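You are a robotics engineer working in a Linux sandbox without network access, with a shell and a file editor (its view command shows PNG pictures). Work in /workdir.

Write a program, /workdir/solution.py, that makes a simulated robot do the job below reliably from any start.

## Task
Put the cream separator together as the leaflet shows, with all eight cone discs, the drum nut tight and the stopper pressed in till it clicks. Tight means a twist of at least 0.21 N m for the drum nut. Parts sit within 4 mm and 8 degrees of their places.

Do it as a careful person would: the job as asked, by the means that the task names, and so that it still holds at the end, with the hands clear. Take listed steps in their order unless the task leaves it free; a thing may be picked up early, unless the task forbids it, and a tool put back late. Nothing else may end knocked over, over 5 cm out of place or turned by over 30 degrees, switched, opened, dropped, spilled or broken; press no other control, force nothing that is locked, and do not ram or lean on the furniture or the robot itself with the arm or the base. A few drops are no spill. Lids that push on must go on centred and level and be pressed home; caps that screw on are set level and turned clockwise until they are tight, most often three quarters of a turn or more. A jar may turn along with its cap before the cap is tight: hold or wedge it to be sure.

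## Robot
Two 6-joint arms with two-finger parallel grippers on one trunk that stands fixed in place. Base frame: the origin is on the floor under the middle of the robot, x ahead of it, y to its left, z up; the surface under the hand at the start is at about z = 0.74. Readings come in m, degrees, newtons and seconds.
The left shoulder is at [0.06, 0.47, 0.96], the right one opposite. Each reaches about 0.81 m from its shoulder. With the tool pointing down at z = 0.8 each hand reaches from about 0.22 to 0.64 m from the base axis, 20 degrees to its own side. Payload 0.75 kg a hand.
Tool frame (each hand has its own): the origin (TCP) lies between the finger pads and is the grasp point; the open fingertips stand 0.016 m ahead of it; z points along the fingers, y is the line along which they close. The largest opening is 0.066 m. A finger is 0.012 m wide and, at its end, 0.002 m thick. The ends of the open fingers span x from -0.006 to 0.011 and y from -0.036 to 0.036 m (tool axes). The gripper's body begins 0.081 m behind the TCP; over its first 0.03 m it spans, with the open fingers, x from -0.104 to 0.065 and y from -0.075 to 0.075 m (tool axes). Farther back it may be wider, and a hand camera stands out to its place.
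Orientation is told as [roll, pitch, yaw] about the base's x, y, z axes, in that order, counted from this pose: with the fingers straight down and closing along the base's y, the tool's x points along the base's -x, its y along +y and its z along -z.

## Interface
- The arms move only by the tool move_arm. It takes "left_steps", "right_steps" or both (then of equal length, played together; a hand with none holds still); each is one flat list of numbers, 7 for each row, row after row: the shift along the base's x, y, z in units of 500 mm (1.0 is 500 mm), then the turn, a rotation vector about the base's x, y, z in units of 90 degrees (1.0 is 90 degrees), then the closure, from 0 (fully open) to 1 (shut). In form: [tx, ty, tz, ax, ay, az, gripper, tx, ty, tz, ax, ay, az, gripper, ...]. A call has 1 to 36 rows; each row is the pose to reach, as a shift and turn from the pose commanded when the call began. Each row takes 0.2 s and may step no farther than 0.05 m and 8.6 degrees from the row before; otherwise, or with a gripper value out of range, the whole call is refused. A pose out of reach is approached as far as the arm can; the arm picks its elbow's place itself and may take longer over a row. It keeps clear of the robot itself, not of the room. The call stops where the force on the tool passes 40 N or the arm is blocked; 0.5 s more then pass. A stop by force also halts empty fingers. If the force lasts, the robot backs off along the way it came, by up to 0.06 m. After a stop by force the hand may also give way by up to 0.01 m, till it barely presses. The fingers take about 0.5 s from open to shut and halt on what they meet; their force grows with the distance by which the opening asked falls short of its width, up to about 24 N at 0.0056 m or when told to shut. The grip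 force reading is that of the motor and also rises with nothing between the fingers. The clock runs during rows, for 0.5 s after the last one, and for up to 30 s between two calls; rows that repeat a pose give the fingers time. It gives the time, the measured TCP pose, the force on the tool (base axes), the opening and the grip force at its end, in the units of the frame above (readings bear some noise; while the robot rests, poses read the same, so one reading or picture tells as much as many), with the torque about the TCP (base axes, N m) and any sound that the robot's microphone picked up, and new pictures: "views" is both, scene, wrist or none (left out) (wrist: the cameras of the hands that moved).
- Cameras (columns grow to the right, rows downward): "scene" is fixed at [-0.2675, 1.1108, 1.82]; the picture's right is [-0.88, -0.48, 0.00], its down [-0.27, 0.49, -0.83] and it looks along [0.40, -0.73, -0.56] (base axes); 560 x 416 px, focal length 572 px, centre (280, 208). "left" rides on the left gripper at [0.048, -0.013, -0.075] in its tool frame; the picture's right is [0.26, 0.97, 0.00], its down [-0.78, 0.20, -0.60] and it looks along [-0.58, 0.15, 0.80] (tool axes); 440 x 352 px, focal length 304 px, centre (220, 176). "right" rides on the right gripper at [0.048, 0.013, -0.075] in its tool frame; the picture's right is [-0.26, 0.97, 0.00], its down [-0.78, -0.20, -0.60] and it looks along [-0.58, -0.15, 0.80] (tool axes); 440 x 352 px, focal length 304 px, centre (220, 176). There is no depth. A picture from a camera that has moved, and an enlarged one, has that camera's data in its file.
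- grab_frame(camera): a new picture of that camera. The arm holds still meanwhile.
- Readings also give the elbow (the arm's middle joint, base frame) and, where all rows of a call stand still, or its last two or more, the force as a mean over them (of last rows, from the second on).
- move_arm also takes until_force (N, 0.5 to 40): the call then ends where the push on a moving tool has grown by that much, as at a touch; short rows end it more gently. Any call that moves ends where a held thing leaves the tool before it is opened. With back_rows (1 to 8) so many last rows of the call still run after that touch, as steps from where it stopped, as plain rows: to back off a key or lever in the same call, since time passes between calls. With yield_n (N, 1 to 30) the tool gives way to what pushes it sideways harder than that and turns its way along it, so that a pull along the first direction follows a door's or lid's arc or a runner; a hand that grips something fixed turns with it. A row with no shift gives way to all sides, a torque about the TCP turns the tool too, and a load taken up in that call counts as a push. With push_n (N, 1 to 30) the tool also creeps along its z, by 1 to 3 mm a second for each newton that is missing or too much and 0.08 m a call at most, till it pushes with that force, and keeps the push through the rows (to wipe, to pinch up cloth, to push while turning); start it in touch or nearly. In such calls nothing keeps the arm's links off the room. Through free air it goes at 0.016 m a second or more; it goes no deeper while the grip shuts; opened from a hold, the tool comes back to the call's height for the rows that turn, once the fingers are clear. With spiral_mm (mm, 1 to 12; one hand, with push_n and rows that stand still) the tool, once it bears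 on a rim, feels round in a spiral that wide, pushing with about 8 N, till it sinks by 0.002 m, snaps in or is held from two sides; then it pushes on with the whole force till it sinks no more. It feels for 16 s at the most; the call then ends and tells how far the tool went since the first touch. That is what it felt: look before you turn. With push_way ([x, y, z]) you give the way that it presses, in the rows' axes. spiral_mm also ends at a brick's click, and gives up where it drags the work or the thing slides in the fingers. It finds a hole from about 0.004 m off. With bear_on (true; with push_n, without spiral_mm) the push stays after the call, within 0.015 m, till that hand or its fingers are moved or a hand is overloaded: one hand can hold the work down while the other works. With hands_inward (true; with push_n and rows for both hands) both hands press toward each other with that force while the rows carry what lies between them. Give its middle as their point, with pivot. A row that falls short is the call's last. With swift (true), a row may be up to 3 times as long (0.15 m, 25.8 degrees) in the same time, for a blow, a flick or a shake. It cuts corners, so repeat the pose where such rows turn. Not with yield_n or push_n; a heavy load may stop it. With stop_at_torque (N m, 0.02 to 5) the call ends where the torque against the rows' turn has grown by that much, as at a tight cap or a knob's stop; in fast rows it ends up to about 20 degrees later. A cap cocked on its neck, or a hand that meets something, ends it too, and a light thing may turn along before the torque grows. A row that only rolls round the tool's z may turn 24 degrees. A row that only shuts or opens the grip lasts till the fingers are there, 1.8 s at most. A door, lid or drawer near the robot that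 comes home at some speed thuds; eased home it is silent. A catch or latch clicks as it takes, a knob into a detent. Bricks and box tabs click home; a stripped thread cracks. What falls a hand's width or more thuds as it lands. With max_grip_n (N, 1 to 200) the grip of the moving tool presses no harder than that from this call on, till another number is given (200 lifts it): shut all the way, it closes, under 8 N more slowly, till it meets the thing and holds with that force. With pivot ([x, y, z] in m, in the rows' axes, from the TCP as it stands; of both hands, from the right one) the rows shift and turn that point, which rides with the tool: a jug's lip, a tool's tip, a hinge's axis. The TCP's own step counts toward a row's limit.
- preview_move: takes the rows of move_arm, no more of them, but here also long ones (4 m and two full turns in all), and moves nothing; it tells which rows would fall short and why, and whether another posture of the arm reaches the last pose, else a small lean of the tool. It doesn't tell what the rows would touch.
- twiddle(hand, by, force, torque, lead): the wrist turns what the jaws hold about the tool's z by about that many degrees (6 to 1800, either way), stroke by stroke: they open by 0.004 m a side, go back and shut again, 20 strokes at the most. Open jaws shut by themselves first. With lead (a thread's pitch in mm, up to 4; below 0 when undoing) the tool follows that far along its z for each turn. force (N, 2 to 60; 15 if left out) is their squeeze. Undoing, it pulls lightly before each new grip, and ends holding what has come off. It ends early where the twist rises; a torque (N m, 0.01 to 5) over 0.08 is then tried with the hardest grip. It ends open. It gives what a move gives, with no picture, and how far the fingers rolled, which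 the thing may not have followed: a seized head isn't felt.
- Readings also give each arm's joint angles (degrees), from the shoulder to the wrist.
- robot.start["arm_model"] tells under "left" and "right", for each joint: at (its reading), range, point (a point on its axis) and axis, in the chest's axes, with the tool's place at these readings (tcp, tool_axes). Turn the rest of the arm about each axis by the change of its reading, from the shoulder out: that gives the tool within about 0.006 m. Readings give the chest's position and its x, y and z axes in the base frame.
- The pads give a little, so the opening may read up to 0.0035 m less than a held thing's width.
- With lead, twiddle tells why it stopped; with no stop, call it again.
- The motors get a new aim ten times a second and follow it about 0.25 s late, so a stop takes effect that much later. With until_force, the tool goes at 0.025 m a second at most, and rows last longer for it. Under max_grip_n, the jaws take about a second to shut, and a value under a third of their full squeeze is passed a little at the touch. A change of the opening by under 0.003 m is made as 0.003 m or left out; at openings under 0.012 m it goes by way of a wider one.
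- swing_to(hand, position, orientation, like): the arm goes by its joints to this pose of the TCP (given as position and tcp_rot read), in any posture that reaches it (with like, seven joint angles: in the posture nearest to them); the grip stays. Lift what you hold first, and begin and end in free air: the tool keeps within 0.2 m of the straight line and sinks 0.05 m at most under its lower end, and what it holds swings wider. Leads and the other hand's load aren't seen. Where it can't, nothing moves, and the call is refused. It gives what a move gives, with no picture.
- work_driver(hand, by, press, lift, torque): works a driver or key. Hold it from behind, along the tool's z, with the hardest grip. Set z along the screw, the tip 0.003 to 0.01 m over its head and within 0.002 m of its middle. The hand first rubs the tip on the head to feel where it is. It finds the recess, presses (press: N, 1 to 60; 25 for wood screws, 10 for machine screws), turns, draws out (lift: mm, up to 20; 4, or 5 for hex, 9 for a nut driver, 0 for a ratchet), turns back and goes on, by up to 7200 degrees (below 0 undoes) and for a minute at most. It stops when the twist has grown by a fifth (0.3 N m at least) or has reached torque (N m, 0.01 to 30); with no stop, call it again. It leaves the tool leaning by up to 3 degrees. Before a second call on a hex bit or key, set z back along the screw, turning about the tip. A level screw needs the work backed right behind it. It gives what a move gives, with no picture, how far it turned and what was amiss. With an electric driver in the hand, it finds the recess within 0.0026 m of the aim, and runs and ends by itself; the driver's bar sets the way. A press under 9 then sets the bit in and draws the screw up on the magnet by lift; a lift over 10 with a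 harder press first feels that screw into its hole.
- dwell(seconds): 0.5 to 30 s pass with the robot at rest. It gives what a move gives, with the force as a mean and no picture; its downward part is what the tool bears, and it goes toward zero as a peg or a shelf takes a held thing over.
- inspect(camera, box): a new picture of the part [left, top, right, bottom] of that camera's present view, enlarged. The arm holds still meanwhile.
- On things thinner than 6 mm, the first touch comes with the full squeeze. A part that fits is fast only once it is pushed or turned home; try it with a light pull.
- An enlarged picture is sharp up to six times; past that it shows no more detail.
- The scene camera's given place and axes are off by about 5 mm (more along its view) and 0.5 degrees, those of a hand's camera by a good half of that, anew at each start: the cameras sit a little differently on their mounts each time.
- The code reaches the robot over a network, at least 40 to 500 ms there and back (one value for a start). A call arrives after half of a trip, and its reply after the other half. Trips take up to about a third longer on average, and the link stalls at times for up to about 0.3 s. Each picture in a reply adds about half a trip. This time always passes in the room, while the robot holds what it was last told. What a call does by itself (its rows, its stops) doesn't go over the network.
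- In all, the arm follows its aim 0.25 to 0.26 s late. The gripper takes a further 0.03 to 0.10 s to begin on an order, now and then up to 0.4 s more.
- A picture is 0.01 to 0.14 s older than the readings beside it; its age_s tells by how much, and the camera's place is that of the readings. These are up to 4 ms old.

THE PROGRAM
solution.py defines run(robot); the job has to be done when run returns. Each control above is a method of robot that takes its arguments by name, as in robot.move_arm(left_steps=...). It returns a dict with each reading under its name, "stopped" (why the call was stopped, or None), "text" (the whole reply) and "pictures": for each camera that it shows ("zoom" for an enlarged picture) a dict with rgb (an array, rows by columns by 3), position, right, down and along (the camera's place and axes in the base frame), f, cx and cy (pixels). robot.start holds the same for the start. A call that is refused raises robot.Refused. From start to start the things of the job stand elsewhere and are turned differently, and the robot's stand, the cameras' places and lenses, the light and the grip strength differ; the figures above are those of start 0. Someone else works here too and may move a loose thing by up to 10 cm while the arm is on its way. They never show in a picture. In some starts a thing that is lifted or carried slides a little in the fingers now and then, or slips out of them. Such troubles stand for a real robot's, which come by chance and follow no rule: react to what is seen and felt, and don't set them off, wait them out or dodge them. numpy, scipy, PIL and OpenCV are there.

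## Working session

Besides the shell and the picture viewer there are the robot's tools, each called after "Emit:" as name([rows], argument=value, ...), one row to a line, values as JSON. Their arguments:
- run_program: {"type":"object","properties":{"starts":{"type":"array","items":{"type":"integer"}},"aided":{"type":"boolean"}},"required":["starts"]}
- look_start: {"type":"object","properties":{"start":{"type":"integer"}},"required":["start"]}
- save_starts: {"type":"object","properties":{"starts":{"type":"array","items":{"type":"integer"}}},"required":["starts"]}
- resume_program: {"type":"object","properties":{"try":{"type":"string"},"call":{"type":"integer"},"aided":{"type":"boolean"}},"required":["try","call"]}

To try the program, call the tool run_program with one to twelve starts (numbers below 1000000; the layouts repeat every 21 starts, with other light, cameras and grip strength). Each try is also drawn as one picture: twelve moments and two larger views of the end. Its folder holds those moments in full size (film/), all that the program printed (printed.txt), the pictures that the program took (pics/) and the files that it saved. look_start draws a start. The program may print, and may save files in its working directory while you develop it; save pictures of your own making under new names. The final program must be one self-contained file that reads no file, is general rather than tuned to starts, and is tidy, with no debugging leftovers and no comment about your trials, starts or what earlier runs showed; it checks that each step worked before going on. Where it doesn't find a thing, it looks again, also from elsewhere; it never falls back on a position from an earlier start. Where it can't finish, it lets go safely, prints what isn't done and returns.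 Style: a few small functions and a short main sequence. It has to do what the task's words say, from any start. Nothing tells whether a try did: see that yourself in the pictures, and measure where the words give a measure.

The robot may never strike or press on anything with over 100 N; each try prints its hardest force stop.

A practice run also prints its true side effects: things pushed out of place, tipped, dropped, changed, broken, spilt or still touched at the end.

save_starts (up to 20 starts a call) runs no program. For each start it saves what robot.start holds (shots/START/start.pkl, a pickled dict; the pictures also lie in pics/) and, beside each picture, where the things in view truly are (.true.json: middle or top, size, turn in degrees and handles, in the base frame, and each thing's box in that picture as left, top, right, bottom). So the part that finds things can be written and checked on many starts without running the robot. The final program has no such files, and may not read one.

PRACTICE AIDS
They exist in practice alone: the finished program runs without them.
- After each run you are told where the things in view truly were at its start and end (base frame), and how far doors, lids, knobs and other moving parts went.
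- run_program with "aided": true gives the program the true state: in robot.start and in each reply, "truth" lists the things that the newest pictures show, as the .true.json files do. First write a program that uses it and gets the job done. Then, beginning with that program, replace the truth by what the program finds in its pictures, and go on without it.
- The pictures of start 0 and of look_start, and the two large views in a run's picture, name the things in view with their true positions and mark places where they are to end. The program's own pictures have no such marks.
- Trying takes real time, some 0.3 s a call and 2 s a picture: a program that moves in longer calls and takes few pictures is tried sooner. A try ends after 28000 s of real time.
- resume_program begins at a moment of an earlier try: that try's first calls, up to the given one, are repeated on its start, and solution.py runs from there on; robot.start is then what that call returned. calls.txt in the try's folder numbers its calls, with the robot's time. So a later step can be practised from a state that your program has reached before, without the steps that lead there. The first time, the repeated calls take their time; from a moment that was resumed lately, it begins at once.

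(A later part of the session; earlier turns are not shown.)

```bash
cd /workdir && ls && wc -l src/*.py dev/* 2>/dev/null | tail -50 && cat src/a_head.py src/b_kin.py src/c_arm.py
```

```text
__pycache__
dev
pics
runs
shots
solution.py
src
start0
      25 dev/a8.py
      65 dev/a9.py
      12 dev/b1.py
      13 dev/b2.py
      43 dev/c1.py
       9 dev/c2.py
      39 dev/c3.py
      18 dev/c4.py
      11 dev/c5.py
      18 dev/c6.py
      23 dev/c7.py
      13 dev/c8.py
  192422 dev/cams0.pkl
      11 dev/d1.py
      13 dev/d2.py
       5 dev/d3.py
       9 dev/d4.py
      17 dev/dry.py
      26 dev/e1.py
      40 dev/e2.py
      25 dev/e3.py
      23 dev/e4.py
      25 dev/e5.py
      51 dev/e6.py
      67 dev/explib.py
     100 dev/geo.py
       5 dev/ld.py
      21 dev/lf.py
       4 dev/lg.sh
    6388 dev/m.png
    2171 dev/m2.png
   11844 dev/m3.png
      11 dev/maps.py
       6 dev/mk.sh
      12 dev/mont.py
      22 dev/off.py
  290130 dev/poses1.pkl
       9 dev/r1.py
      16 dev/r2.py
      24 dev/r3.py
      12 dev/r4.py
      18 dev/r5.py
      41 dev/sf.py
      89 dev/shape.py
      14 dev/shape2.py
      38 dev/sv.py
      10 dev/t1.py
       1 dev/th1.npy
     119 dev/wrap.py
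  505690 total
"""Puts the cream separator together.

The hand cameras find every part by fitting its outline to the pictures. The same fits calibrate the soft arms.
Each part is then picked, measured in the hand, set in its place and checked there.
"""
import dataclasses
import functools
import itertools
from dataclasses import dataclass

import cv2
import numpy as np
from scipy.spatial import ConvexHull
from scipy.spatial.transform import Rotation

MM, DEG = 1e-3, np.pi / 180
TABLE = 0.74
X, Y, Z = np.eye(3)


class Trouble(Exception):
    """A step did not work."""


# ---------------------------------------------------------------- geometry

def turn(vector):
    return cv2.Rodrigues(np.asarray(vector, float))[0]


def turn_between(start, end):
    return cv2.Rodrigues(end[:3, :3] @ start[:3, :3].T)[0].ravel()


def frame(position=(0, 0, 0), rotation=np.eye(3)):
    pose = np.eye(4)
    pose[:3, :3], pose[:3, 3] = rotation, position
    return pose


def nudged(pose, shift, spin=(0, 0, 0)):
    return frame(pose[:3, 3] + shift, turn(spin) @ pose[:3, :3])


def apply(pose, points):
    return points @ pose[:3, :3].T + pose[:3, 3]


def inverse(pose):
    return frame(-pose[:3, :3].T @ pose[:3, 3], pose[:3, :3].T)


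def unit(vectors):
    return vectors / (np.linalg.norm(vectors, axis=-1, keepdims=True) + 1e-12)


def wrap(angle, period=2 * np.pi):
    return (angle + period / 2) % period - period / 2


def heading(angle):
    return np.array([np.cos(angle), np.sin(angle), 0.0])


def bearing(vector):
    return np.arctan2(vector[1], vector[0])


def pointing(yaw, tilt=0.0, roll=0.0):
    """Tool axes with the fingers down, leant by tilt towards the direction yaw and by roll to its left."""
    return turn(yaw * Z) @ turn(-tilt * Y) @ turn(roll * X) @ np.diag([-1.0, 1, -1])


# ---------------------------------------------------------------- kinematics

LINKS = np.array([[0, 0, 0], [0.06, 0, 0.3], [0, 0, 0.3], [0, 0, 0], [0, 0, 0], [0, 0, 0.1997]])
AXES = np.array([Z, Y, Y, Z, Y, Z])
LOWEST = np.array([-120, -95, 33, -85, 13, -168]) * DEG
HIGHEST = np.array([120, 68, 170, 85, 119, 168]) * DEG


def chain(joints, shoulder):
    """Each joint's axis and place, and the tool's pose."""
    place, rotation, axes, places = shoulder, np.eye(3), [], []
    for angle, axis, link in zip(joints, AXES, LINKS):
        axes.append(rotation @ axis)
        places.append(place)
        rotation = rotation @ turn(angle * axis)
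        place = place + rotation @ link
    return np.array(axes), np.array(places), frame(place, rotation)


def solve(pose, shoulder):
    """Joint angles for a tool pose, elbow up. Beyond the reach the elbow comes out straight."""
    upper, fore, crook = np.linalg.norm(LINKS[1]), LINKS[2, 2], np.arctan2(LINKS[1, 0], LINKS[1, 2])
    wrist = pose[:3, 3] - pose[:3, 2] * LINKS[5, 2] - shoulder
    elbow = np.arccos(np.clip((wrist @ wrist - upper ** 2 - fore ** 2) / (2 * upper * fore), -1, 1))
    lean = np.arctan2(np.hypot(*wrist[:2]), wrist[2]) - np.arctan2(fore * np.sin(elbow), upper + fore * np.cos(elbow))
    hand = (turn(bearing(wrist) * Z) @ turn((lean + elbow) * Y)).T @ pose[:3, :3]
    return np.array([bearing(wrist), lean - crook, elbow + crook, np.arctan2(hand[1, 2], hand[0, 2]),
                     np.arccos(np.clip(hand[2, 2], -1, 1)), np.arctan2(hand[2, 1], -hand[2, 0])])


def within_limits(joints):
    return bool(np.all((joints > LOWEST) & (joints < HIGHEST)))


def gravity_torques(axes, places, tool):
    masses = ((0.8, places[1] + 0.7 * (places[2] - places[1]), 2), (0.7, places[2] + 0.6 * (places[3] - places[2]), 3),
              (0.9, places[3] + 0.08 * tool[:3, 2], 6))
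    torques = np.zeros(6)
    for mass, centre, borne_by in masses:
        lever = centre - places
        torques[:borne_by] += (9.81 * mass * (axes[:, 1] * lever[:, 0] - axes[:, 0] * lever[:, 1]))[:borne_by]
    return torques


# ---------------------------------------------------------------- estimation

class Filter:
    """One Gaussian over the errors of both arms and the poses of all things."""

    def __init__(self):
        self.mean, self.cov = np.zeros(0), np.zeros((0, 0))

    def add(self, spread):
        slots = np.arange(len(self.mean), len(self.mean) + len(spread))
        self.mean, self.cov = np.pad(self.mean, (0, len(spread))), np.pad(self.cov, (0, len(spread)))
        self.forget(slots, spread)
        return slots

    def forget(self, slots, spread, keep=0.0):
        self.mean[slots] *= keep
        self.cov[slots] *= keep
        self.cov[:, slots] *= keep
        self.cov[slots, slots] += (1 - keep ** 2) * np.square(spread)

    def update(self, jacobian, prior, change, posterior):
        gain = np.linalg.solve(prior, jacobian @ self.cov).T
        self.mean += gain @ change
        self.cov -= gain @ (prior - posterior) @ gain.T
        self.cov = (self.cov + self.cov.T) / 2


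# ---------------------------------------------------------------- arms

FULL_GAP, REACH = 0.066, 0.585
FRICTION = np.array([0.17, 0.2, 0.5, 0.17, 0.1, 0.37]) * DEG
STICTION, SOFTNESS = 0.3 * DEG, np.array([0, 0.15, 0.16, 0.35, 0.35, 0]) * DEG
DRIFT = np.array([0.06, 0.06, 0.08, 0.15, 0.15, 0.15]) * DEG


class Arm:
    """One arm: its calibration, and moves that allow for the friction in its joints."""

    def __init__(self, robot, name, belief):
        self.robot, self.name, self.belief = robot, name, belief
        self.side = 1 if name == "right" else -1
        self.shoulder = np.array([0.06, -0.47 * self.side, 0.96])
        self.zero = belief.add(np.array([1, 1, 1, 2, 2, 4]) * DEG)
        self.sag = belief.add(np.array([0, 0.05, 0.1, 0.3, 0.3, 0]) * DEG)
        self.drift = belief.add(DRIFT)
        self.foot = belief.add(np.full(3, 1.5 * MM))
        self.mount = belief.add([3 * MM] * 3 + [0.3 * DEG] * 3)
        self.visited = np.zeros(6)
        self.read(robot.start)
        self.lens = inverse(chain(self.joints, self.shoulder)[2]) @ camera_pose(robot.start["pictures"][name])
        self.slack, self.closure = np.zeros(6), 0.0
        self.aim = self.command(self.joints)

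    def read(self, reply):
        roll, pitch, yaw = np.radians(reply[self.name + "_tcp_rot"])
        self.joints = solve(frame(reply[self.name + "_position"], pointing(yaw, -pitch, roll)), self.shoulder)
        self.gap, self.reply = reply[self.name + "_finger_gap"], reply
        self.visit(self.joints)

    def visit(self, joints):
        """The part of the joints' error that depends on posture fades with the way from where it was seen."""
        self.belief.forget(self.drift, DRIFT, keep=np.exp(-np.abs(joints - self.visited).sum() / 1.5))
        self.visited = joints

    def error(self, joints):
        mean = self.belief.mean
        return mean[self.zero] + mean[self.drift] + mean[self.sag] * gravity_torques(*chain(joints, self.shoulder))

    def tool(self, joints=None):
        """The tool's true pose at these joint readings."""
        joints = self.joints if joints is None else joints
        return chain(joints + self.error(joints), self.shoulder + self.belief.mean[self.foot])[2]

    def camera_in_tool(self):
        mount = self.belief.mean[self.mount]
        return nudged(self.lens, mount[:3], mount[3:])

    def joints_for(self, pose):
        joints = solve(pose, self.shoulder + self.belief.mean[self.foot])
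        return joints - self.error(joints - self.belief.mean[self.zero])

    def jacobian(self, point, slots, joints=None):
        """How a frame that rides with the tool at this point moves with the state; slots hold its own error."""
        joints = self.joints if joints is None else joints
        axes, places, tool = chain(joints + self.error(joints), self.shoulder + self.belief.mean[self.foot])
        by_joint = np.hstack([np.cross(axes, point - places), axes]).T
        result = np.zeros((6, len(self.belief.mean)))
        result[:, self.zero] = result[:, self.drift] = by_joint
        result[:, self.sag] = by_joint * gravity_torques(*chain(joints, self.shoulder))
        result[:3, self.foot] = np.eye(3)
        result[:, slots] = np.kron(np.eye(2), tool[:3, :3])
        return result

    def friction(self, joints):
        band = FRICTION.copy()
        band[1] += 0.07 * DEG * abs(gravity_torques(*chain(joints, self.shoulder))[1])
        return band

    def command(self, joints, lead=0.0):
        """The pose to ask for, so that the soft joints come to these readings and have a lead to spare."""
        return chain(joints + lead + self.slack - SOFTNESS * gravity_torques(*chain(joints, self.shoulder)), self.shoulder)[2]

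    def lead(self):
        """By how much each joint is asked to go further than it is."""
        return solve(self.aim, self.shoulder) - solve(self.command(self.joints), self.shoulder)

    def send(self, aims, **options):
        """Runs through commanded poses, and tells whether it got to the last."""
        rows = [[*(aim[:3, 3] - self.aim[:3, 3]) / 0.5, *turn_between(self.aim, aim) / (90 * DEG), self.closure]
                for aim in aims]
        self.read(self.robot.move_arm(**{self.name + "_steps": np.ravel(rows).tolist()}, **options))
        stop, short = self.reply["stopped"], "out of reach" in self.reply["text"]
        self.aim = self.command(self.joints) if stop or short else aims[-1]
        if stop and "torque" not in stop:
            raise Trouble(f"the {self.name} arm stopped: {stop}")
        return not (stop or short)

    def stay(self, rows=1, **options):
        self.send([self.aim] * rows, **options)

    def play(self, path, touching=False, **options):
        """Runs through joint readings, aiming ahead of each by the friction, and tells whether it got through.

        Where the aim lies further ahead than friction explains, that is taken for sag, or in touch for a push.
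        """
        for first in range(0, len(path), 36):
            furthest, band, travel, aims = self.joints, self.friction(path[-1]), np.zeros(6), []
            lead = np.clip(self.lead(), -band - STICTION, band + STICTION)
            self.slack += 0 if touching else self.lead() - lead
            for goal in path[first:first + 36]:
                step = goal - furthest
                moving = (step * lead > 0) | (np.abs(step) > 0.3 * band)
                ahead = 0.8 * band if touching else np.maximum(np.sign(step) * lead, 0.8 * band)
                lead = np.where(moving, np.sign(step) * ahead, lead)
                travel = np.where(moving, np.where(step * travel > 0, travel, 0) + step, travel)
                furthest = np.where(moving, goal, furthest)
                aims.append(self.command(goal, lead))
            if not self.send(aims, **options):
                return False
            made = np.abs(travel) - np.sign(travel) * (goal - self.joints)
            slid = (made > np.maximum(0.6 * np.abs(travel), 2.5 * STICTION)) & (not touching)
            self.slack += slid * (self.lead() - np.sign(travel) * band)
        return True

    def ease(self):
        """Stops pushing on what the tool touches."""
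        self.play([self.joints], touching=True)

    def straight(self, pose, step=10 * MM, **options):
        """Moves the tool along a straight line."""
        start = self.tool()
        shift, spin = pose[:3, 3] - start[:3, 3], turn_between(start, pose)
        parts = easing(max(np.linalg.norm(shift) / step, np.linalg.norm(spin) / (5 * DEG)))
        self.play([self.joints_for(nudged(start, part * shift, part * spin)) for part in parts], **options)

    def rise(self, level):
        """Lifts the tool to a level, drawing it in towards the end where the reach asks for it."""
        start = self.tool()[2, 3]
        parts = easing(max(level - start, 0) / (12 * MM))
        self.play([self.raised(self.joints, start + part * (level - start)) for part in parts])

    def raised(self, joints, level):
        pose = self.tool(joints)
        pose[2, 3] = max(pose[2, 3], level)
        wrist = pose[:3, 3] - pose[:3, 2] * LINKS[5, 2] - self.shoulder
        pose[:2, 3] -= wrist[:2] * max(0, 1 - np.sqrt(max(REACH ** 2 - wrist[2] ** 2, 0.04)) / np.hypot(*wrist[:2]))
        return self.joints_for(pose)

    def settle(self, pose, point=(0, 0, 0), across=0.7 * MM, upward=1.5 * MM, tries=5):
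        """Brings a point of the tool's frame to where the pose has it, moving only the joints that pay."""
        scale = 1 / np.array([across, across, upward, 1.2 * DEG, 1.2 * DEG, 2.5 * DEG])
        for _ in range(tries):
            tool, band, lead = self.tool(), self.friction(self.joints), self.lead()
            here = apply(tool, np.array(point))
            error = scale * np.concatenate([apply(pose, np.array(point)) - here, turn_between(tool, pose)])
            slopes = scale[:, None] * self.jacobian(here, self.mount)[:, self.zero]
            if error @ error < 1.5:
                return
            best, least = None, error @ error
            for chosen in itertools.product((0, 1), repeat=6):
                step = np.linalg.lstsq(slopes * chosen, error, rcond=None)[0] * chosen
                slack = np.clip(band - np.sign(step) * lead, 0, None)
                scatter = np.linalg.norm(slopes, axis=0) * (0.04 * DEG + 0.15 * slack) * chosen
                cost = np.sum((error - slopes @ step) ** 2) + scatter @ scatter
                if cost < least:
                    best, least = step, cost
            if best is None:
                return
            self.play([self.joints + best])

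    def grip(self, gap, **options):
        self.closure = float(np.clip(1 - gap / FULL_GAP, 0, 1))
        self.stay(2, **options)

    def sweep(self, start, goal, step=28 * MM):
        """Rows that ease from one set of joint readings to another."""
        probes = [chain(start + (goal - start) * part, self.shoulder)[2] for part in np.linspace(0, 1, 7)]
        rows = max(max(np.linalg.norm(a[:3, 3] - b[:3, 3]) / step, np.linalg.norm(turn_between(a, b)) / (6 * DEG))
                   for a, b in zip(probes, probes[1:]))
        return [start + (goal - start) * part for part in easing(6 * rows)]


def easing(rows):
    """Parts of a way, no longer than one in so many, with a gentle start and end."""
    speeds = np.concatenate([[0.5], np.ones(int(rows)), [0.5, 0.15]])
    return np.cumsum(speeds) / speeds.sum()


def camera_pose(picture):
    left, _, right = np.linalg.svd(np.column_stack([picture["right"], picture["down"], picture["along"]]))
    return frame(picture["position"], left @ right)
```

```bash
cd /workdir && cat src/d_parts.py src/e_vision.py
```

```text
# ---------------------------------------------------------------- the parts

@dataclass(eq=False)
class Kind:
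    """A turned part. Lengths are in mm from the middle of its foot."""
    profile: list       # (radius, height) from the foot over the top inwards
    rims: list = ()     # the corners of the profile that show best from above
    paint: tuple = ()   # a place (radius, height) and the range of hue, saturation and brightness there
    grip: tuple = ()    # where the pads go (radius, height), how far over their tips, and the width there
    rest: float = 0     # height of the foot over the table where it is kept
    stand: str = None   # what it is kept on
    rods: list = ()     # straight edges and pipes: (start, end, radius)

    def __post_init__(self):
        self.profile, self.grip, self.rest = np.array(self.profile) * MM, np.array(self.grip) * MM, self.rest * MM
        self.shell = np.vstack([self.profile[1::-1] - [MM, 0], self.profile])
        self.rods = [(np.array(a) * MM, np.array(b) * MM, radius * MM) for a, b, radius in self.rods]
        self.radius, self.height = self.profile.max(axis=0)
        slopes = unit(np.diff(self.profile, axis=0))
        sharp = np.concatenate([[True], (slopes[1:] * slopes[:-1]).sum(axis=1) < 0.87, [True]])
        self.corners = self.profile[sharp & (self.profile[:, 0] > MM)]
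        self.skin = np.vstack([circle(radius, height, int(900 * radius) + 3)
                               for a, b in zip(self.profile, self.profile[1:])
                               for radius, height in np.linspace(a, b, int(np.linalg.norm(b - a) / (9 * MM)) + 2)]
                              + [dotted(a, b, 24)[0] + radius * side for a, b, radius in self.rods for side in (Y, Z, -Y)])


TIP, PAD = 15.5 * MM, 3.5 * MM


def pinch(kind):
    """Where the pads hold a part, in the tool's frame."""
    return np.array([PAD, 0, TIP - kind.grip[2]])


def circle(radius, height, count):
    angles = np.arange(count) * 2 * np.pi / count
    return np.column_stack([radius * np.cos(angles), radius * np.sin(angles), np.full(count, height)])


def dotted(start, end, most=12):
    count = int(np.clip(np.linalg.norm(end - start) / (3 * MM), 1, most))
    return start + np.outer((np.arange(count) + 0.5) / count, end - start), np.tile((end - start) / count, (count, 1))


def line(points, radius=0):
    return [(a, b, radius) for a, b in zip(points, points[1:])]


def oblong(length, width, height):
    return line([(x * length / 2, y * width / 2, height) for x, y in ((1, 1), (-1, 1), (-1, -1), (1, -1), (1, 1))])


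RED, ORANGE = ((-20, 18), (0.5, 1), (0.1, 1)), ((15, 42), (0.5, 1), (0.4, 1))
YELLOW, BLUE = ((36, 64), (0.45, 1), (0.2, 1)), ((-160, -115), (0.35, 1), (0.1, 1))
PALE, BLACK = ((-180, 180), (0, 0.3), (0.3, 1)), ((-180, 180), (0, 1), (0, 0.35))
CRANK = line([(50, 0, 78), (85, 0, 78)], 12.6) + line([(83, 0, 19), (135, 0, 19)], 8.3)

KINDS = {
    "housing": Kind([(58, 12), (47, 21), (47, 86), (57, 100), (57, 114), (48, 114), (48, 124), (45.7, 124),
                     (45.7, 105), (18.2, 105), (18.2, 110), (0, 110)], [4, 6, 7], (52, 114, RED),
                    rods=oblong(139, 159, 9) + CRANK),
    "bowl": Kind([(54, 0), (54, 10), (75.8, 30), (84.5, 45), (87.6, 60), (89.2, 75), (91.5, 88.3), (87.5, 88.3),
                  (84, 60), (72, 31), (50, 14), (9, 14), (9, 29.5), (6.5, 29.5), (6.5, 0)], [6, 7], (89.5, 88.3, PALE),
                 grip=(88, 76, 12, 3)),
    "skim milk spout": Kind([(54, 0), (54, 72), (49, 72), (49, 79), (46.5, 79), (46.5, 62), (24.6, 62), (24.6, 60)],
                            [1, 4, 6], (51, 72, PALE), grip=(50.2, 71, 6, 7.5),
                            rods=line([(56, 0, 59.4), (100, 0, 52), (122, 0, 34)], 7)),
    "cream spout": Kind([(54, 0), (54, 25.5), (49, 25.5), (49, 32.7), (46.6, 32.7), (46.6, 16.5), (20.4, 16.5),
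                         (20.4, 14.5)], [1, 4, 6], (51, 25.5, YELLOW), grip=(50.2, 25, 5.5, 7.5),
                        rods=line([(56, 0, 17.2), (85, 0, 15.2), (103, 0, 9.2)], 7)),
    "float chamber": Kind([(54, 0), (54, 33.8), (49.3, 33.8), (49.3, 41.1), (46.5, 41.1), (46.5, 12.6), (33.6, 12.6),
                           (33.6, 14.3), (31.3, 14.3), (31.3, 12.6), (2.7, 12.6)], [1, 4, 8], (20, 12.6, PALE),
                          grip=(50.2, 29, 8, 7.5)),
    "drum base": Kind([(39, 0), (39, 19), (36.6, 19), (36.6, 8), (17.7, 8), (10.1, 21), (6.9, 21), (6.9, 94), (5.9, 95),
                       (4.7, 95), (4.7, 60)], [1, 2, 4, 9], (26, 8, PALE), grip=(0, 75, 12, 13.8)),
    "drum hood": Kind([(34.5, 0), (34.5, 37.1), (18.8, 56), (18.8, 75), (7.7, 75), (7.7, 72)], [1, 3, 4],
                      (13, 75, PALE), grip=(0, 67, 8, 37.6)),
    "cone disc": Kind([(29, 0), (29, 1.6), (15, 17.5), (11.5, 17.5), (11.5, 16)], [1, 3], (22, 9.6, PALE),
                      grip=(0, 0.8, 6, 58), rest=22, stand="peg"),
    "disc carrier": Kind([(29, 0), (29, 1.6), (15, 17.5), (9.9, 17.5), (9.9, 57), (8.9, 58), (7.4, 58), (7.4, 30)],
                         [1, 4, 6], (22, 9.6, PALE), grip=(0, 44, 12, 19.8)),
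    "necked disc": Kind([(29, 0), (29, 1.6), (14, 17.4), (14, 37.8), (11.5, 37.8), (11.5, 17)], [1, 3, 4],
                        (22, 9, BLUE), grip=(0, 30, 8, 28)),
    "sealing ring": Kind([(35, 0), (35, 4), (31, 4), (31, 0)], [1, 2], (33, 4, RED), grip=(33, 2, 3, 4),
                         rest=12, stand="bar"),
    "float": Kind([(27, 0), (27, 17), (0, 18)], [1], (15, 18, ORANGE), grip=(0, 11, 7, 54)),
    "stopper": Kind([(5.9, 0), (5.9, 83), (11.7, 83), (11.7, 100), (0, 100)], [3], (5, 100, BLACK),
                    grip=(0, 91, 8, 23.4), rest=4.7, stand="block"),
    "drum nut": Kind([(15.6, 0), (15.6, 11.4), (7, 11.4), (7, 0)], [1, 2], (11, 11.4, YELLOW), grip=(0, 8, 4.5, 31.2)),
    "peg": Kind([(13.6, 12), (13.6, 38), (9.4, 38), (9.4, 42.4), (0, 42.4)], [1]),
    "block": Kind([(34, 0), (34, 34), (6.5, 34)]),
    "bar": Kind([(1, 11), (1, 12)], rods=oblong(90, 24, 12)),
}


def hidden(points, eye, profile):
    """Which points a turned surface hides from the eye."""
    ray, length = unit(eye - points), np.linalg.norm(eye - points, axis=1, keepdims=True)
    (radius, height), (widening, rise) = profile[:-1].T, np.diff(profile, axis=0).T
    rise = np.where(np.abs(rise) < 1e-6, 1e-6, rise)
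    wall, slope = radius + widening / rise * (points[:, 2:] - height), widening / rise * ray[:, 2:]
    a = (ray[:, :2] ** 2).sum(axis=1, keepdims=True) - slope ** 2 + 1e-12
    b = (points[:, :2] * ray[:, :2]).sum(axis=1, keepdims=True) - wall * slope
    root = b * b - a * ((points[:, :2] ** 2).sum(axis=1, keepdims=True) - wall ** 2)
    hit = np.zeros(len(points), bool)
    for sign in (1, -1):
        way = (sign * np.sqrt(np.abs(root)) - b) / a
        part = (points[:, 2:] + way * ray[:, 2:] - height) / rise
        hit |= ((root > 0) & (way > 0.6 * MM) & (way < length) & (part >= 0) & (part <= 1)).any(axis=1)
    return hit


def turned_edges(kind, eye):
    """Points on the rims and the silhouette, each with the step along its edge."""
    edges = []
    for radius, height in kind.corners:
        points = circle(radius, height, int(250 * np.sqrt(radius)))
        edges.append((points, np.cross(Z, points) * 2 * np.pi / len(points)))
    for (r0, z0), (r1, z1) in zip(kind.profile, kind.profile[1:]):
        cosine = (r0 + (r1 - r0) * (eye[2] - z0) / (z1 - z0)) / np.hypot(*eye[:2]) if abs(z1 - z0) > 3 * MM else 1
        for sign in (1, -1) if abs(cosine) < 0.95 else ():
            side = heading(bearing(eye) + sign * np.arccos(cosine))
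            edges.append(dotted(r0 * side + z0 * Z, r1 * side + z1 * Z))
    return edges


def rod_edges(rods, eye):
    edges = []
    for start, end, radius in rods:
        side = radius * unit(np.cross(end - start, eye - start))
        edges += [dotted(start + sign * side, end + sign * side) for sign in ((1, -1) if radius else (1,))]
    return edges


class Thing:
    """A part and what is known of its pose, which is told in the tool's frame while an arm holds it."""

    def __init__(self, name, pose, belief):
        self.name, self.kind, self.belief = name, KINDS.get(name), belief
        self.slots, self.base, self.holder, self.stand = belief.add(np.zeros(6)), pose, None, None
        self.rods = []

    def suppose(self, pose, shift, spin=(0.2, 0.2, 5), holder=None):
        """Starts afresh from a guess that may be off by shift (mm) and spin (degrees)."""
        self.base, self.holder = pose, holder
        self.belief.forget(self.slots, np.concatenate([np.multiply(shift, MM), np.multiply(spin, DEG)]))

    def play(self, shift, spin):
        """The changes of its pose, one in each column, if it shifts (mm) and spins (degrees) where it is held."""
        changes = np.diag(np.concatenate([np.multiply(shift, MM), np.multiply(spin, DEG)]))
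        if self.holder:
            changes[:3] += np.cross(changes[3:].T, self.local()[:3, 3] - pinch(self.kind)).T
        return changes

    def doubt(self, shift, spin=(0, 0, 0)):
        """Allows for its having moved by shift (mm) and spin (degrees)."""
        changes = self.play(shift, spin)
        self.belief.cov[np.ix_(self.slots, self.slots)] += changes @ changes.T

    def local(self):
        change = self.belief.mean[self.slots]
        return nudged(self.base, change[:3], change[3:])

    def pose(self):
        return self.holder.tool() @ self.local() if self.holder else self.local()

    def place(self):
        return self.pose()[:3, 3]

    def yaw(self):
        return bearing(self.pose()[:3, 0])

    def level(self):
        """The height of its foot over the table."""
        return self.place()[2] - TABLE

    def lean(self):
        return np.arccos(min(self.pose()[2, 2], 1))

    def jacobian(self):
        if self.holder:
            return self.holder.jacobian(self.place(), self.slots)
        return np.eye(len(self.belief.mean))[self.slots]

    def skin(self):
        return apply(self.pose(), self.kind.skin)

    def edges(self, eye):
        return (turned_edges(self.kind, eye) if self.kind else []) + rod_edges(self.rods, eye)

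    def hides(self, points, eye):
        back = inverse(self.pose())
        points, eye = apply(back, points), apply(back, eye)
        ray, middle = unit(eye - points), self.kind.height / 2 * Z
        near = np.linalg.norm(np.cross(middle - points, ray), axis=1) < np.hypot(self.kind.radius, middle[2])
        if near.any():
            near[near] = hidden(points[near], eye, self.kind.shell)
        return near


# ---------------------------------------------------------------- seeing

NEARBY = np.array([[0, 0], [1.5, 0], [-1.5, 0], [0, 1.5], [0, -1.5]])


def finger_section(gap, side, height):
    """The corners of a finger's cross-section at this height over its tip, in the tool's frame."""
    inner, outer = gap / 2, gap / 2 + 2.5 * MM + 0.425 * height
    return np.array([[x, side * y, 15.5 * MM - height] for y in (inner, outer)
                     for x in (8.4 * MM + 0.205 * height, -1.3 * MM - 0.356 * height)])


def solid(corners):
    """A convex body: its corners and the planes that bound it."""
    return corners, np.unique(ConvexHull(corners).equations.round(6), axis=0)


@functools.cache
def fingers(gap):
    return [solid(np.vstack([finger_section(gap, side, height * MM) for height in span]))
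            for span in ((0, 12), (12, 50, 72), (72, 92)) for side in (1, -1)]


def blocked(points, eye, planes, margin=1.3 * MM):
    """Which points a convex body hides from the eye."""
    slope = (points - eye) @ planes[:, :3].T + 1e-12
    way = (margin - planes[:, 3] - planes[:, :3] @ eye) / slope
    return np.where(slope < 0, way, 0).max(axis=1, initial=0) < np.where(slope > 0, way, 1).min(axis=1, initial=1)


def finger_rods(gap, side):
    near, far = np.array([8.43, side * 2.49, 15.5]), np.array([-1.26, side * 0.13, 15.5])
    up_near, up_far, across = np.array([0.205, side * 0.425, -1]), np.array([-0.356, side * 0.097, -1]), 9.69 * X
    lines = ((near + 1.5 * up_near, near + 22 * up_near), (far + 0.15 * across, far + 0.85 * across),
             (far + 2 * up_far, far + 30 * up_far))
    return [(a * MM + side * gap / 2 * Y, b * MM + side * gap / 2 * Y, 0) for a, b in lines]


def sample(image, pixels):
    pixels = pixels.astype(np.float32).reshape(len(pixels), -1, 2)
    return cv2.remap(image, pixels[..., 0], pixels[..., 1], cv2.INTER_LINEAR, borderMode=cv2.BORDER_REPLICATE)


def edge_field(image):
    """Edge direction as the doubled angle, of a length that nears 1 on clear edges."""
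    dx, dy = cv2.Sobel(image, -1, 1, 0, scale=1 / 8), cv2.Sobel(image, -1, 0, 1, scale=1 / 8)
    field = np.dstack([(dx * dx - dy * dy).sum(axis=2), 2 * (dx * dy).sum(axis=2)])
    return field / (np.linalg.norm(field, axis=2, keepdims=True) + 40)


class View:
    """A hand camera's picture, with the arm's readings."""

    def __init__(self, arm, picture):
        self.arm, self.joints, self.rgb = arm, arm.joints, picture["rgb"]
        self.focal, self.centre = picture["f"], np.array([picture["cx"], picture["cy"]]) - 0.5
        self.image = cv2.GaussianBlur(16 * np.sqrt(self.rgb.astype(np.float32)), (0, 0), 0.7)
        self.field = edge_field(self.image)
        self.fingers, self.free = fingers(round(arm.gap, 3))[:4], np.zeros(self.rgb.shape[:2], np.uint8)
        self.free[3:-3, 3:-3] = 1
        for corners, _ in self.fingers:
            hull = cv2.convexHull(self.project(corners, arm.camera_in_tool()).astype(np.int32))
            cv2.fillConvexPoly(self.free, hull, 0)
            cv2.polylines(self.free, [hull], True, 0, int(self.focal / 30))

    def camera(self):
        return self.arm.tool(self.joints) @ self.arm.camera_in_tool()

    def project(self, points, camera):
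        seen = apply(inverse(camera), points)
        return self.centre + self.focal * seen[:, :2] / np.maximum(seen[:, 2:], 1e-3)

    def jacobian(self, point):
        """How a frame that rides with the camera at this point moves with the state."""
        result = self.arm.jacobian(point, self.arm.mount, self.joints)
        lever = point - self.camera()[:3, 3]
        result[:3, self.arm.mount] += np.cross(result[3:, self.arm.mount].T, lever).T
        return result

    def faces(self, thing):
        """Whether any of a thing can be in the picture."""
        camera = self.camera()
        points = apply(inverse(camera) @ thing.pose(), thing.kind.skin[::7])
        return np.any(np.all(self.focal * np.abs(points[:, :2]) < points[:, 2:] * self.centre, axis=1))

    def shows(self, points, others):
        camera = self.camera()
        shown = np.all(np.abs(self.project(points, camera) - self.centre) < self.centre - 3, axis=1)
        in_tool = apply(inverse(self.arm.tool(self.joints)), points)
        for _, planes in self.fingers:
            shown &= ~blocked(in_tool, self.arm.camera_in_tool()[:3, 3], planes)
        for other in others:
            if other and other.kind and shown.any():
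                shown[shown] = ~other.hides(points[shown], camera[:3, 3])
        return shown

    def outline(self, thing, others, edges=None):
        """The visible points of a thing's edges and their steps, in the room's frame."""
        pose = thing.pose()
        edges = (edges or thing.edges)(apply(inverse(pose), self.camera()[:3, 3]))
        points, steps = (np.vstack(column) for column in zip(*edges))
        points, steps = apply(pose, points), steps @ pose[:3, :3].T
        shown = self.shows(points, {thing, *others})
        return points[shown], steps[shown]

    def normals(self, points, steps, camera):
        """Pixels, the edges' normals there, and the length in pixels that each point stands for."""
        pixels = self.project(points, camera)
        along = (self.project(points + 0.01 * steps, camera) - pixels) * 100
        return pixels, unit(along)[:, ::-1] * [1, -1], np.linalg.norm(along, axis=1)

    def agreement(self, pixels, normals, field=None):
        """How well the picture's edges run along these, for each point and each of its places."""
        field = sample(self.field if field is None else field, pixels)
        return field[..., 0] * (normals[:, :1] ** 2 - normals[:, 1:] ** 2) + field[..., 1] * 2 * normals.prod(1)[:, None]

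    def nearest_edges(self, pixels, normals, reach):
        """Signed distance along each normal to the likeliest edge, and whether there is one."""
        offsets = np.arange(-reach - 1, reach + 1.01, 0.5)
        line = pixels[:, None] + offsets[:, None] * normals[:, None]
        aside = 1.2 * normals[:, None, ::-1] * [1, -1]
        colours = sum(sample(self.image, line + sign * aside) for sign in (-1, 0, 1)) / 3
        slope, offsets = np.linalg.norm(colours[:, 2:] - colours[:, :-2], axis=2), offsets[2:-2]
        before, here, after = slope[:, :-2], slope[:, 1:-1], slope[:, 2:]
        merit = ((here >= after) & (here > before)) * np.minimum(here, 25) * np.exp(-1.4 * (offsets / reach) ** 2)
        best = np.arange(len(pixels)), merit.argmax(axis=1)
        between = 0.25 * (before - after)[best] / np.minimum((before - 2 * here + after)[best], -1e-6)
        return offsets[best[1]] + between.clip(-0.5, 0.5), (here[best] > 5) & (merit[best] > 0)

    def painted(self, thing, others):
        """The share of a thing's sample places that have its colour."""
        radius, height, ranges = thing.kind.paint
        points = apply(thing.pose(), circle(radius * MM, (height + 0.2) * MM, 24))
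        points = points[self.shows(points, {thing, *others})]
        if not len(points):
            return 0.5
        colours = sample(self.rgb, self.project(points, self.camera())).astype(np.float32) / 255
        colours = cv2.cvtColor(colours, cv2.COLOR_RGB2HSV)[:, 0]
        colours[:, 0] = wrap(colours[:, 0], 360)
        low, high = np.transpose(ranges)
        return np.all((colours >= low) & (colours <= high), axis=1).mean()


class Fit:
    """A thing's outline drawn onto the edges of a view. Its support tells how much of the outline found an edge."""

    def __init__(self, view, thing, others):
        view.arm.visit(view.joints)
        self.view, self.thing, self.camera, self.origin = view, thing, view.camera(), thing.place()
        self.points, self.steps = view.outline(thing, others)
        self.support, self.size, self.surprise, self.change = 0.0, 0.0, 0.0, np.zeros(6)
        if len(self.points) < 16:
            return
        self.jacobian = thing.jacobian() - view.jacobian(self.origin)
        sight = self.points.mean(axis=0) - self.camera[:3, 3]
        noise = np.diag([(0.1 * MM) ** 2 + 0.0006 ** 2 * (sight @ sight)] * 3 + [(0.3 * DEG) ** 2] * 3)
        noise[:3, :3] += np.outer(sight, sight) * 0.003 ** 2
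        self.prior = self.jacobian @ thing.belief.cov @ self.jacobian.T + noise
        self.size = np.minimum(view.normals(self.points, self.steps, self.camera)[2], 4).sum()
        self.slide()
        for reach in (5, 3, 3, 2, 2):
            pixels, normals, weights, slopes = self.linearised()
            gaps, found = view.nearest_edges(pixels, normals, reach)
            self.improve(slopes, gaps, weights * found / (1 + (gaps / (0.3 * reach)) ** 2) ** 2, 0.3 * reach)
        self.support = np.average(view.agreement(pixels, normals)[:, 0] * found / (1 + gaps ** 4), weights=weights)
        self.surprise = self.change @ np.linalg.solve(self.prior, self.change)

    def linearised(self):
        spin = turn(self.change[3:])
        levers = (self.points - self.origin) @ spin.T
        points = self.origin + self.change[:3] + levers
        pixels, normals, lengths = self.view.normals(points, self.steps @ spin.T, self.camera)
        seen = apply(inverse(self.camera), points)
        slopes = np.column_stack([normals, -(normals * seen[:, :2]).sum(axis=1) / seen[:, 2]])
        slopes = self.view.focal / seen[:, 2:] * slopes @ self.camera[:3, :3].T
        return pixels, normals, np.minimum(lengths / 4, 1), np.hstack([slopes, np.cross(levers, slopes)])

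    def slide(self):
        """Shifts the outline as a whole to where it agrees best with the picture."""
        pixels, normals, weights, slopes = self.linearised()
        doubt = np.sqrt(np.einsum("ij,jk,ik->i", slopes, self.prior, slopes).max())
        reach = np.clip(3 * doubt, 3, 45)
        shifts = np.array(list(itertools.product(np.linspace(-reach, reach, 2 * int(reach / 1.3) + 1), repeat=2)))
        merit = weights @ self.view.agreement(pixels[:, None] + shifts, normals)
        merit *= 1 - 0.15 * (shifts ** 2).sum(axis=1) / reach ** 2
        self.improve(slopes, normals @ shifts[merit.argmax()], weights, 1.5)

    def improve(self, slopes, gaps, weights, scatter):
        weighted, firmness = slopes.T * weights / scatter ** 2, np.linalg.inv(self.prior)
        self.posterior = np.linalg.inv(weighted @ slopes + firmness)
        self.change = self.change + self.posterior @ (weighted @ gaps - firmness @ self.change)

    def clarity(self):
        return self.support * self.size / (self.size + 100)

    def good(self, least=0.4):
        return self.support > least and self.surprise < 40

    def accept(self):
        self.thing.belief.update(self.jacobian, self.prior, self.change, self.posterior)


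SCATTER = np.random.default_rng(0).standard_normal((3000, 6)) * np.linspace(0, 1.5, 3000)[:, None] ** 0.5


def seek(view, thing, others, shift, spin, count=10):
    """Moves a thing to the pose that a view bears out best, among those about so far off (mm and degrees)."""
    def merit(index):
        thing.base = nudged(base, changes[index, :3], changes[index, 3:])
        fit = Fit(view, thing, others)
        thing.base = nudged(thing.base, axes.T @ fit.change[:3], axes.T @ fit.change[3:])
        fit = Fit(view, thing, others)
        likeness = fit.clarity() * (0.5 + 0.5 * view.painted(thing, others))
        return likeness * (1 - 0.004 * SCATTER[index] @ SCATTER[index]), index, thing.base

    base, changes, camera = thing.base, SCATTER @ thing.play(shift, spin).T, view.camera()
    axes = thing.holder.tool()[:3, :3] if thing.holder else np.eye(3)
    points, steps = (column[::2] for column in view.outline(thing, others))
    if len(points) < 8:
        return
    _, normals, lengths = view.normals(points, steps, camera)
    spins = Rotation.from_rotvec(changes[:, 3:] @ axes.T).as_matrix()
    moved = thing.place() + changes[:, :3] @ axes.T + np.einsum("kij,nj->nki", spins, points - thing.place())
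    pixels = view.project(moved.reshape(-1, 3), camera).reshape(len(points), -1, 2)
    scores = np.minimum(lengths, 4) @ view.agreement(pixels, normals, cv2.GaussianBlur(view.field, (0, 0), 2))
    chosen = [0]
    for index in np.argsort(-scores)[:200]:
        if len(chosen) < count and np.abs(pixels[:, chosen] - pixels[:, [index]]).mean(axis=(0, 2)).min() > 2:
            chosen.append(index)
    thing.base = max(map(merit, chosen))[2]


@functools.cache
def peaks(view, kind, foot, count=20, cell=2 * MM):
    """Places on the table where the picture shows this kind's rims, each with its score."""
    camera = view.camera()
    size = 400
    corner = camera[:2, 3] + 0.25 * camera[:2, 2] - size * cell / 2
    score = np.zeros((size, size), np.float32)
    for radius, height in kind.profile[kind.rims]:
        plane = camera[:3, :3].T @ np.column_stack([cell * X, cell * Y, [*corner, foot + height] - camera[:3, 3]])
        lens = np.array([[view.focal, 0, view.centre[0]], [0, view.focal, view.centre[1]], Z]) @ plane
        image, free = (cv2.warpPerspective(layer, lens, (size, size), flags=cv2.INTER_LINEAR | cv2.WARP_INVERSE_MAP)
                       for layer in (view.image, view.free))
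        field = edge_field(image) * free[..., None]
        span = int(radius / cell) + 2
        dy, dx = np.mgrid[-span:span + 1, -span:span + 1]
        ring, angle = np.clip(1.2 - np.abs(np.hypot(dx, dy) - radius / cell), 0, 1), 2 * np.arctan2(dy, dx)
        for layer, wave in ((field[..., 0], np.cos(angle)), (field[..., 1], np.sin(angle))):
            score += cv2.filter2D(layer, -1, ring * wave / ring.sum() / len(kind.rims))
    rows, columns = np.nonzero((score == cv2.dilate(score, np.ones((9, 9)))) & (score > 0.15))
    best = np.argsort(-score[rows, columns])[:count]
    return [(score[rows[i], columns[i]], np.array([*corner + cell * np.array([columns[i], rows[i]]), foot])) for i in best]
```

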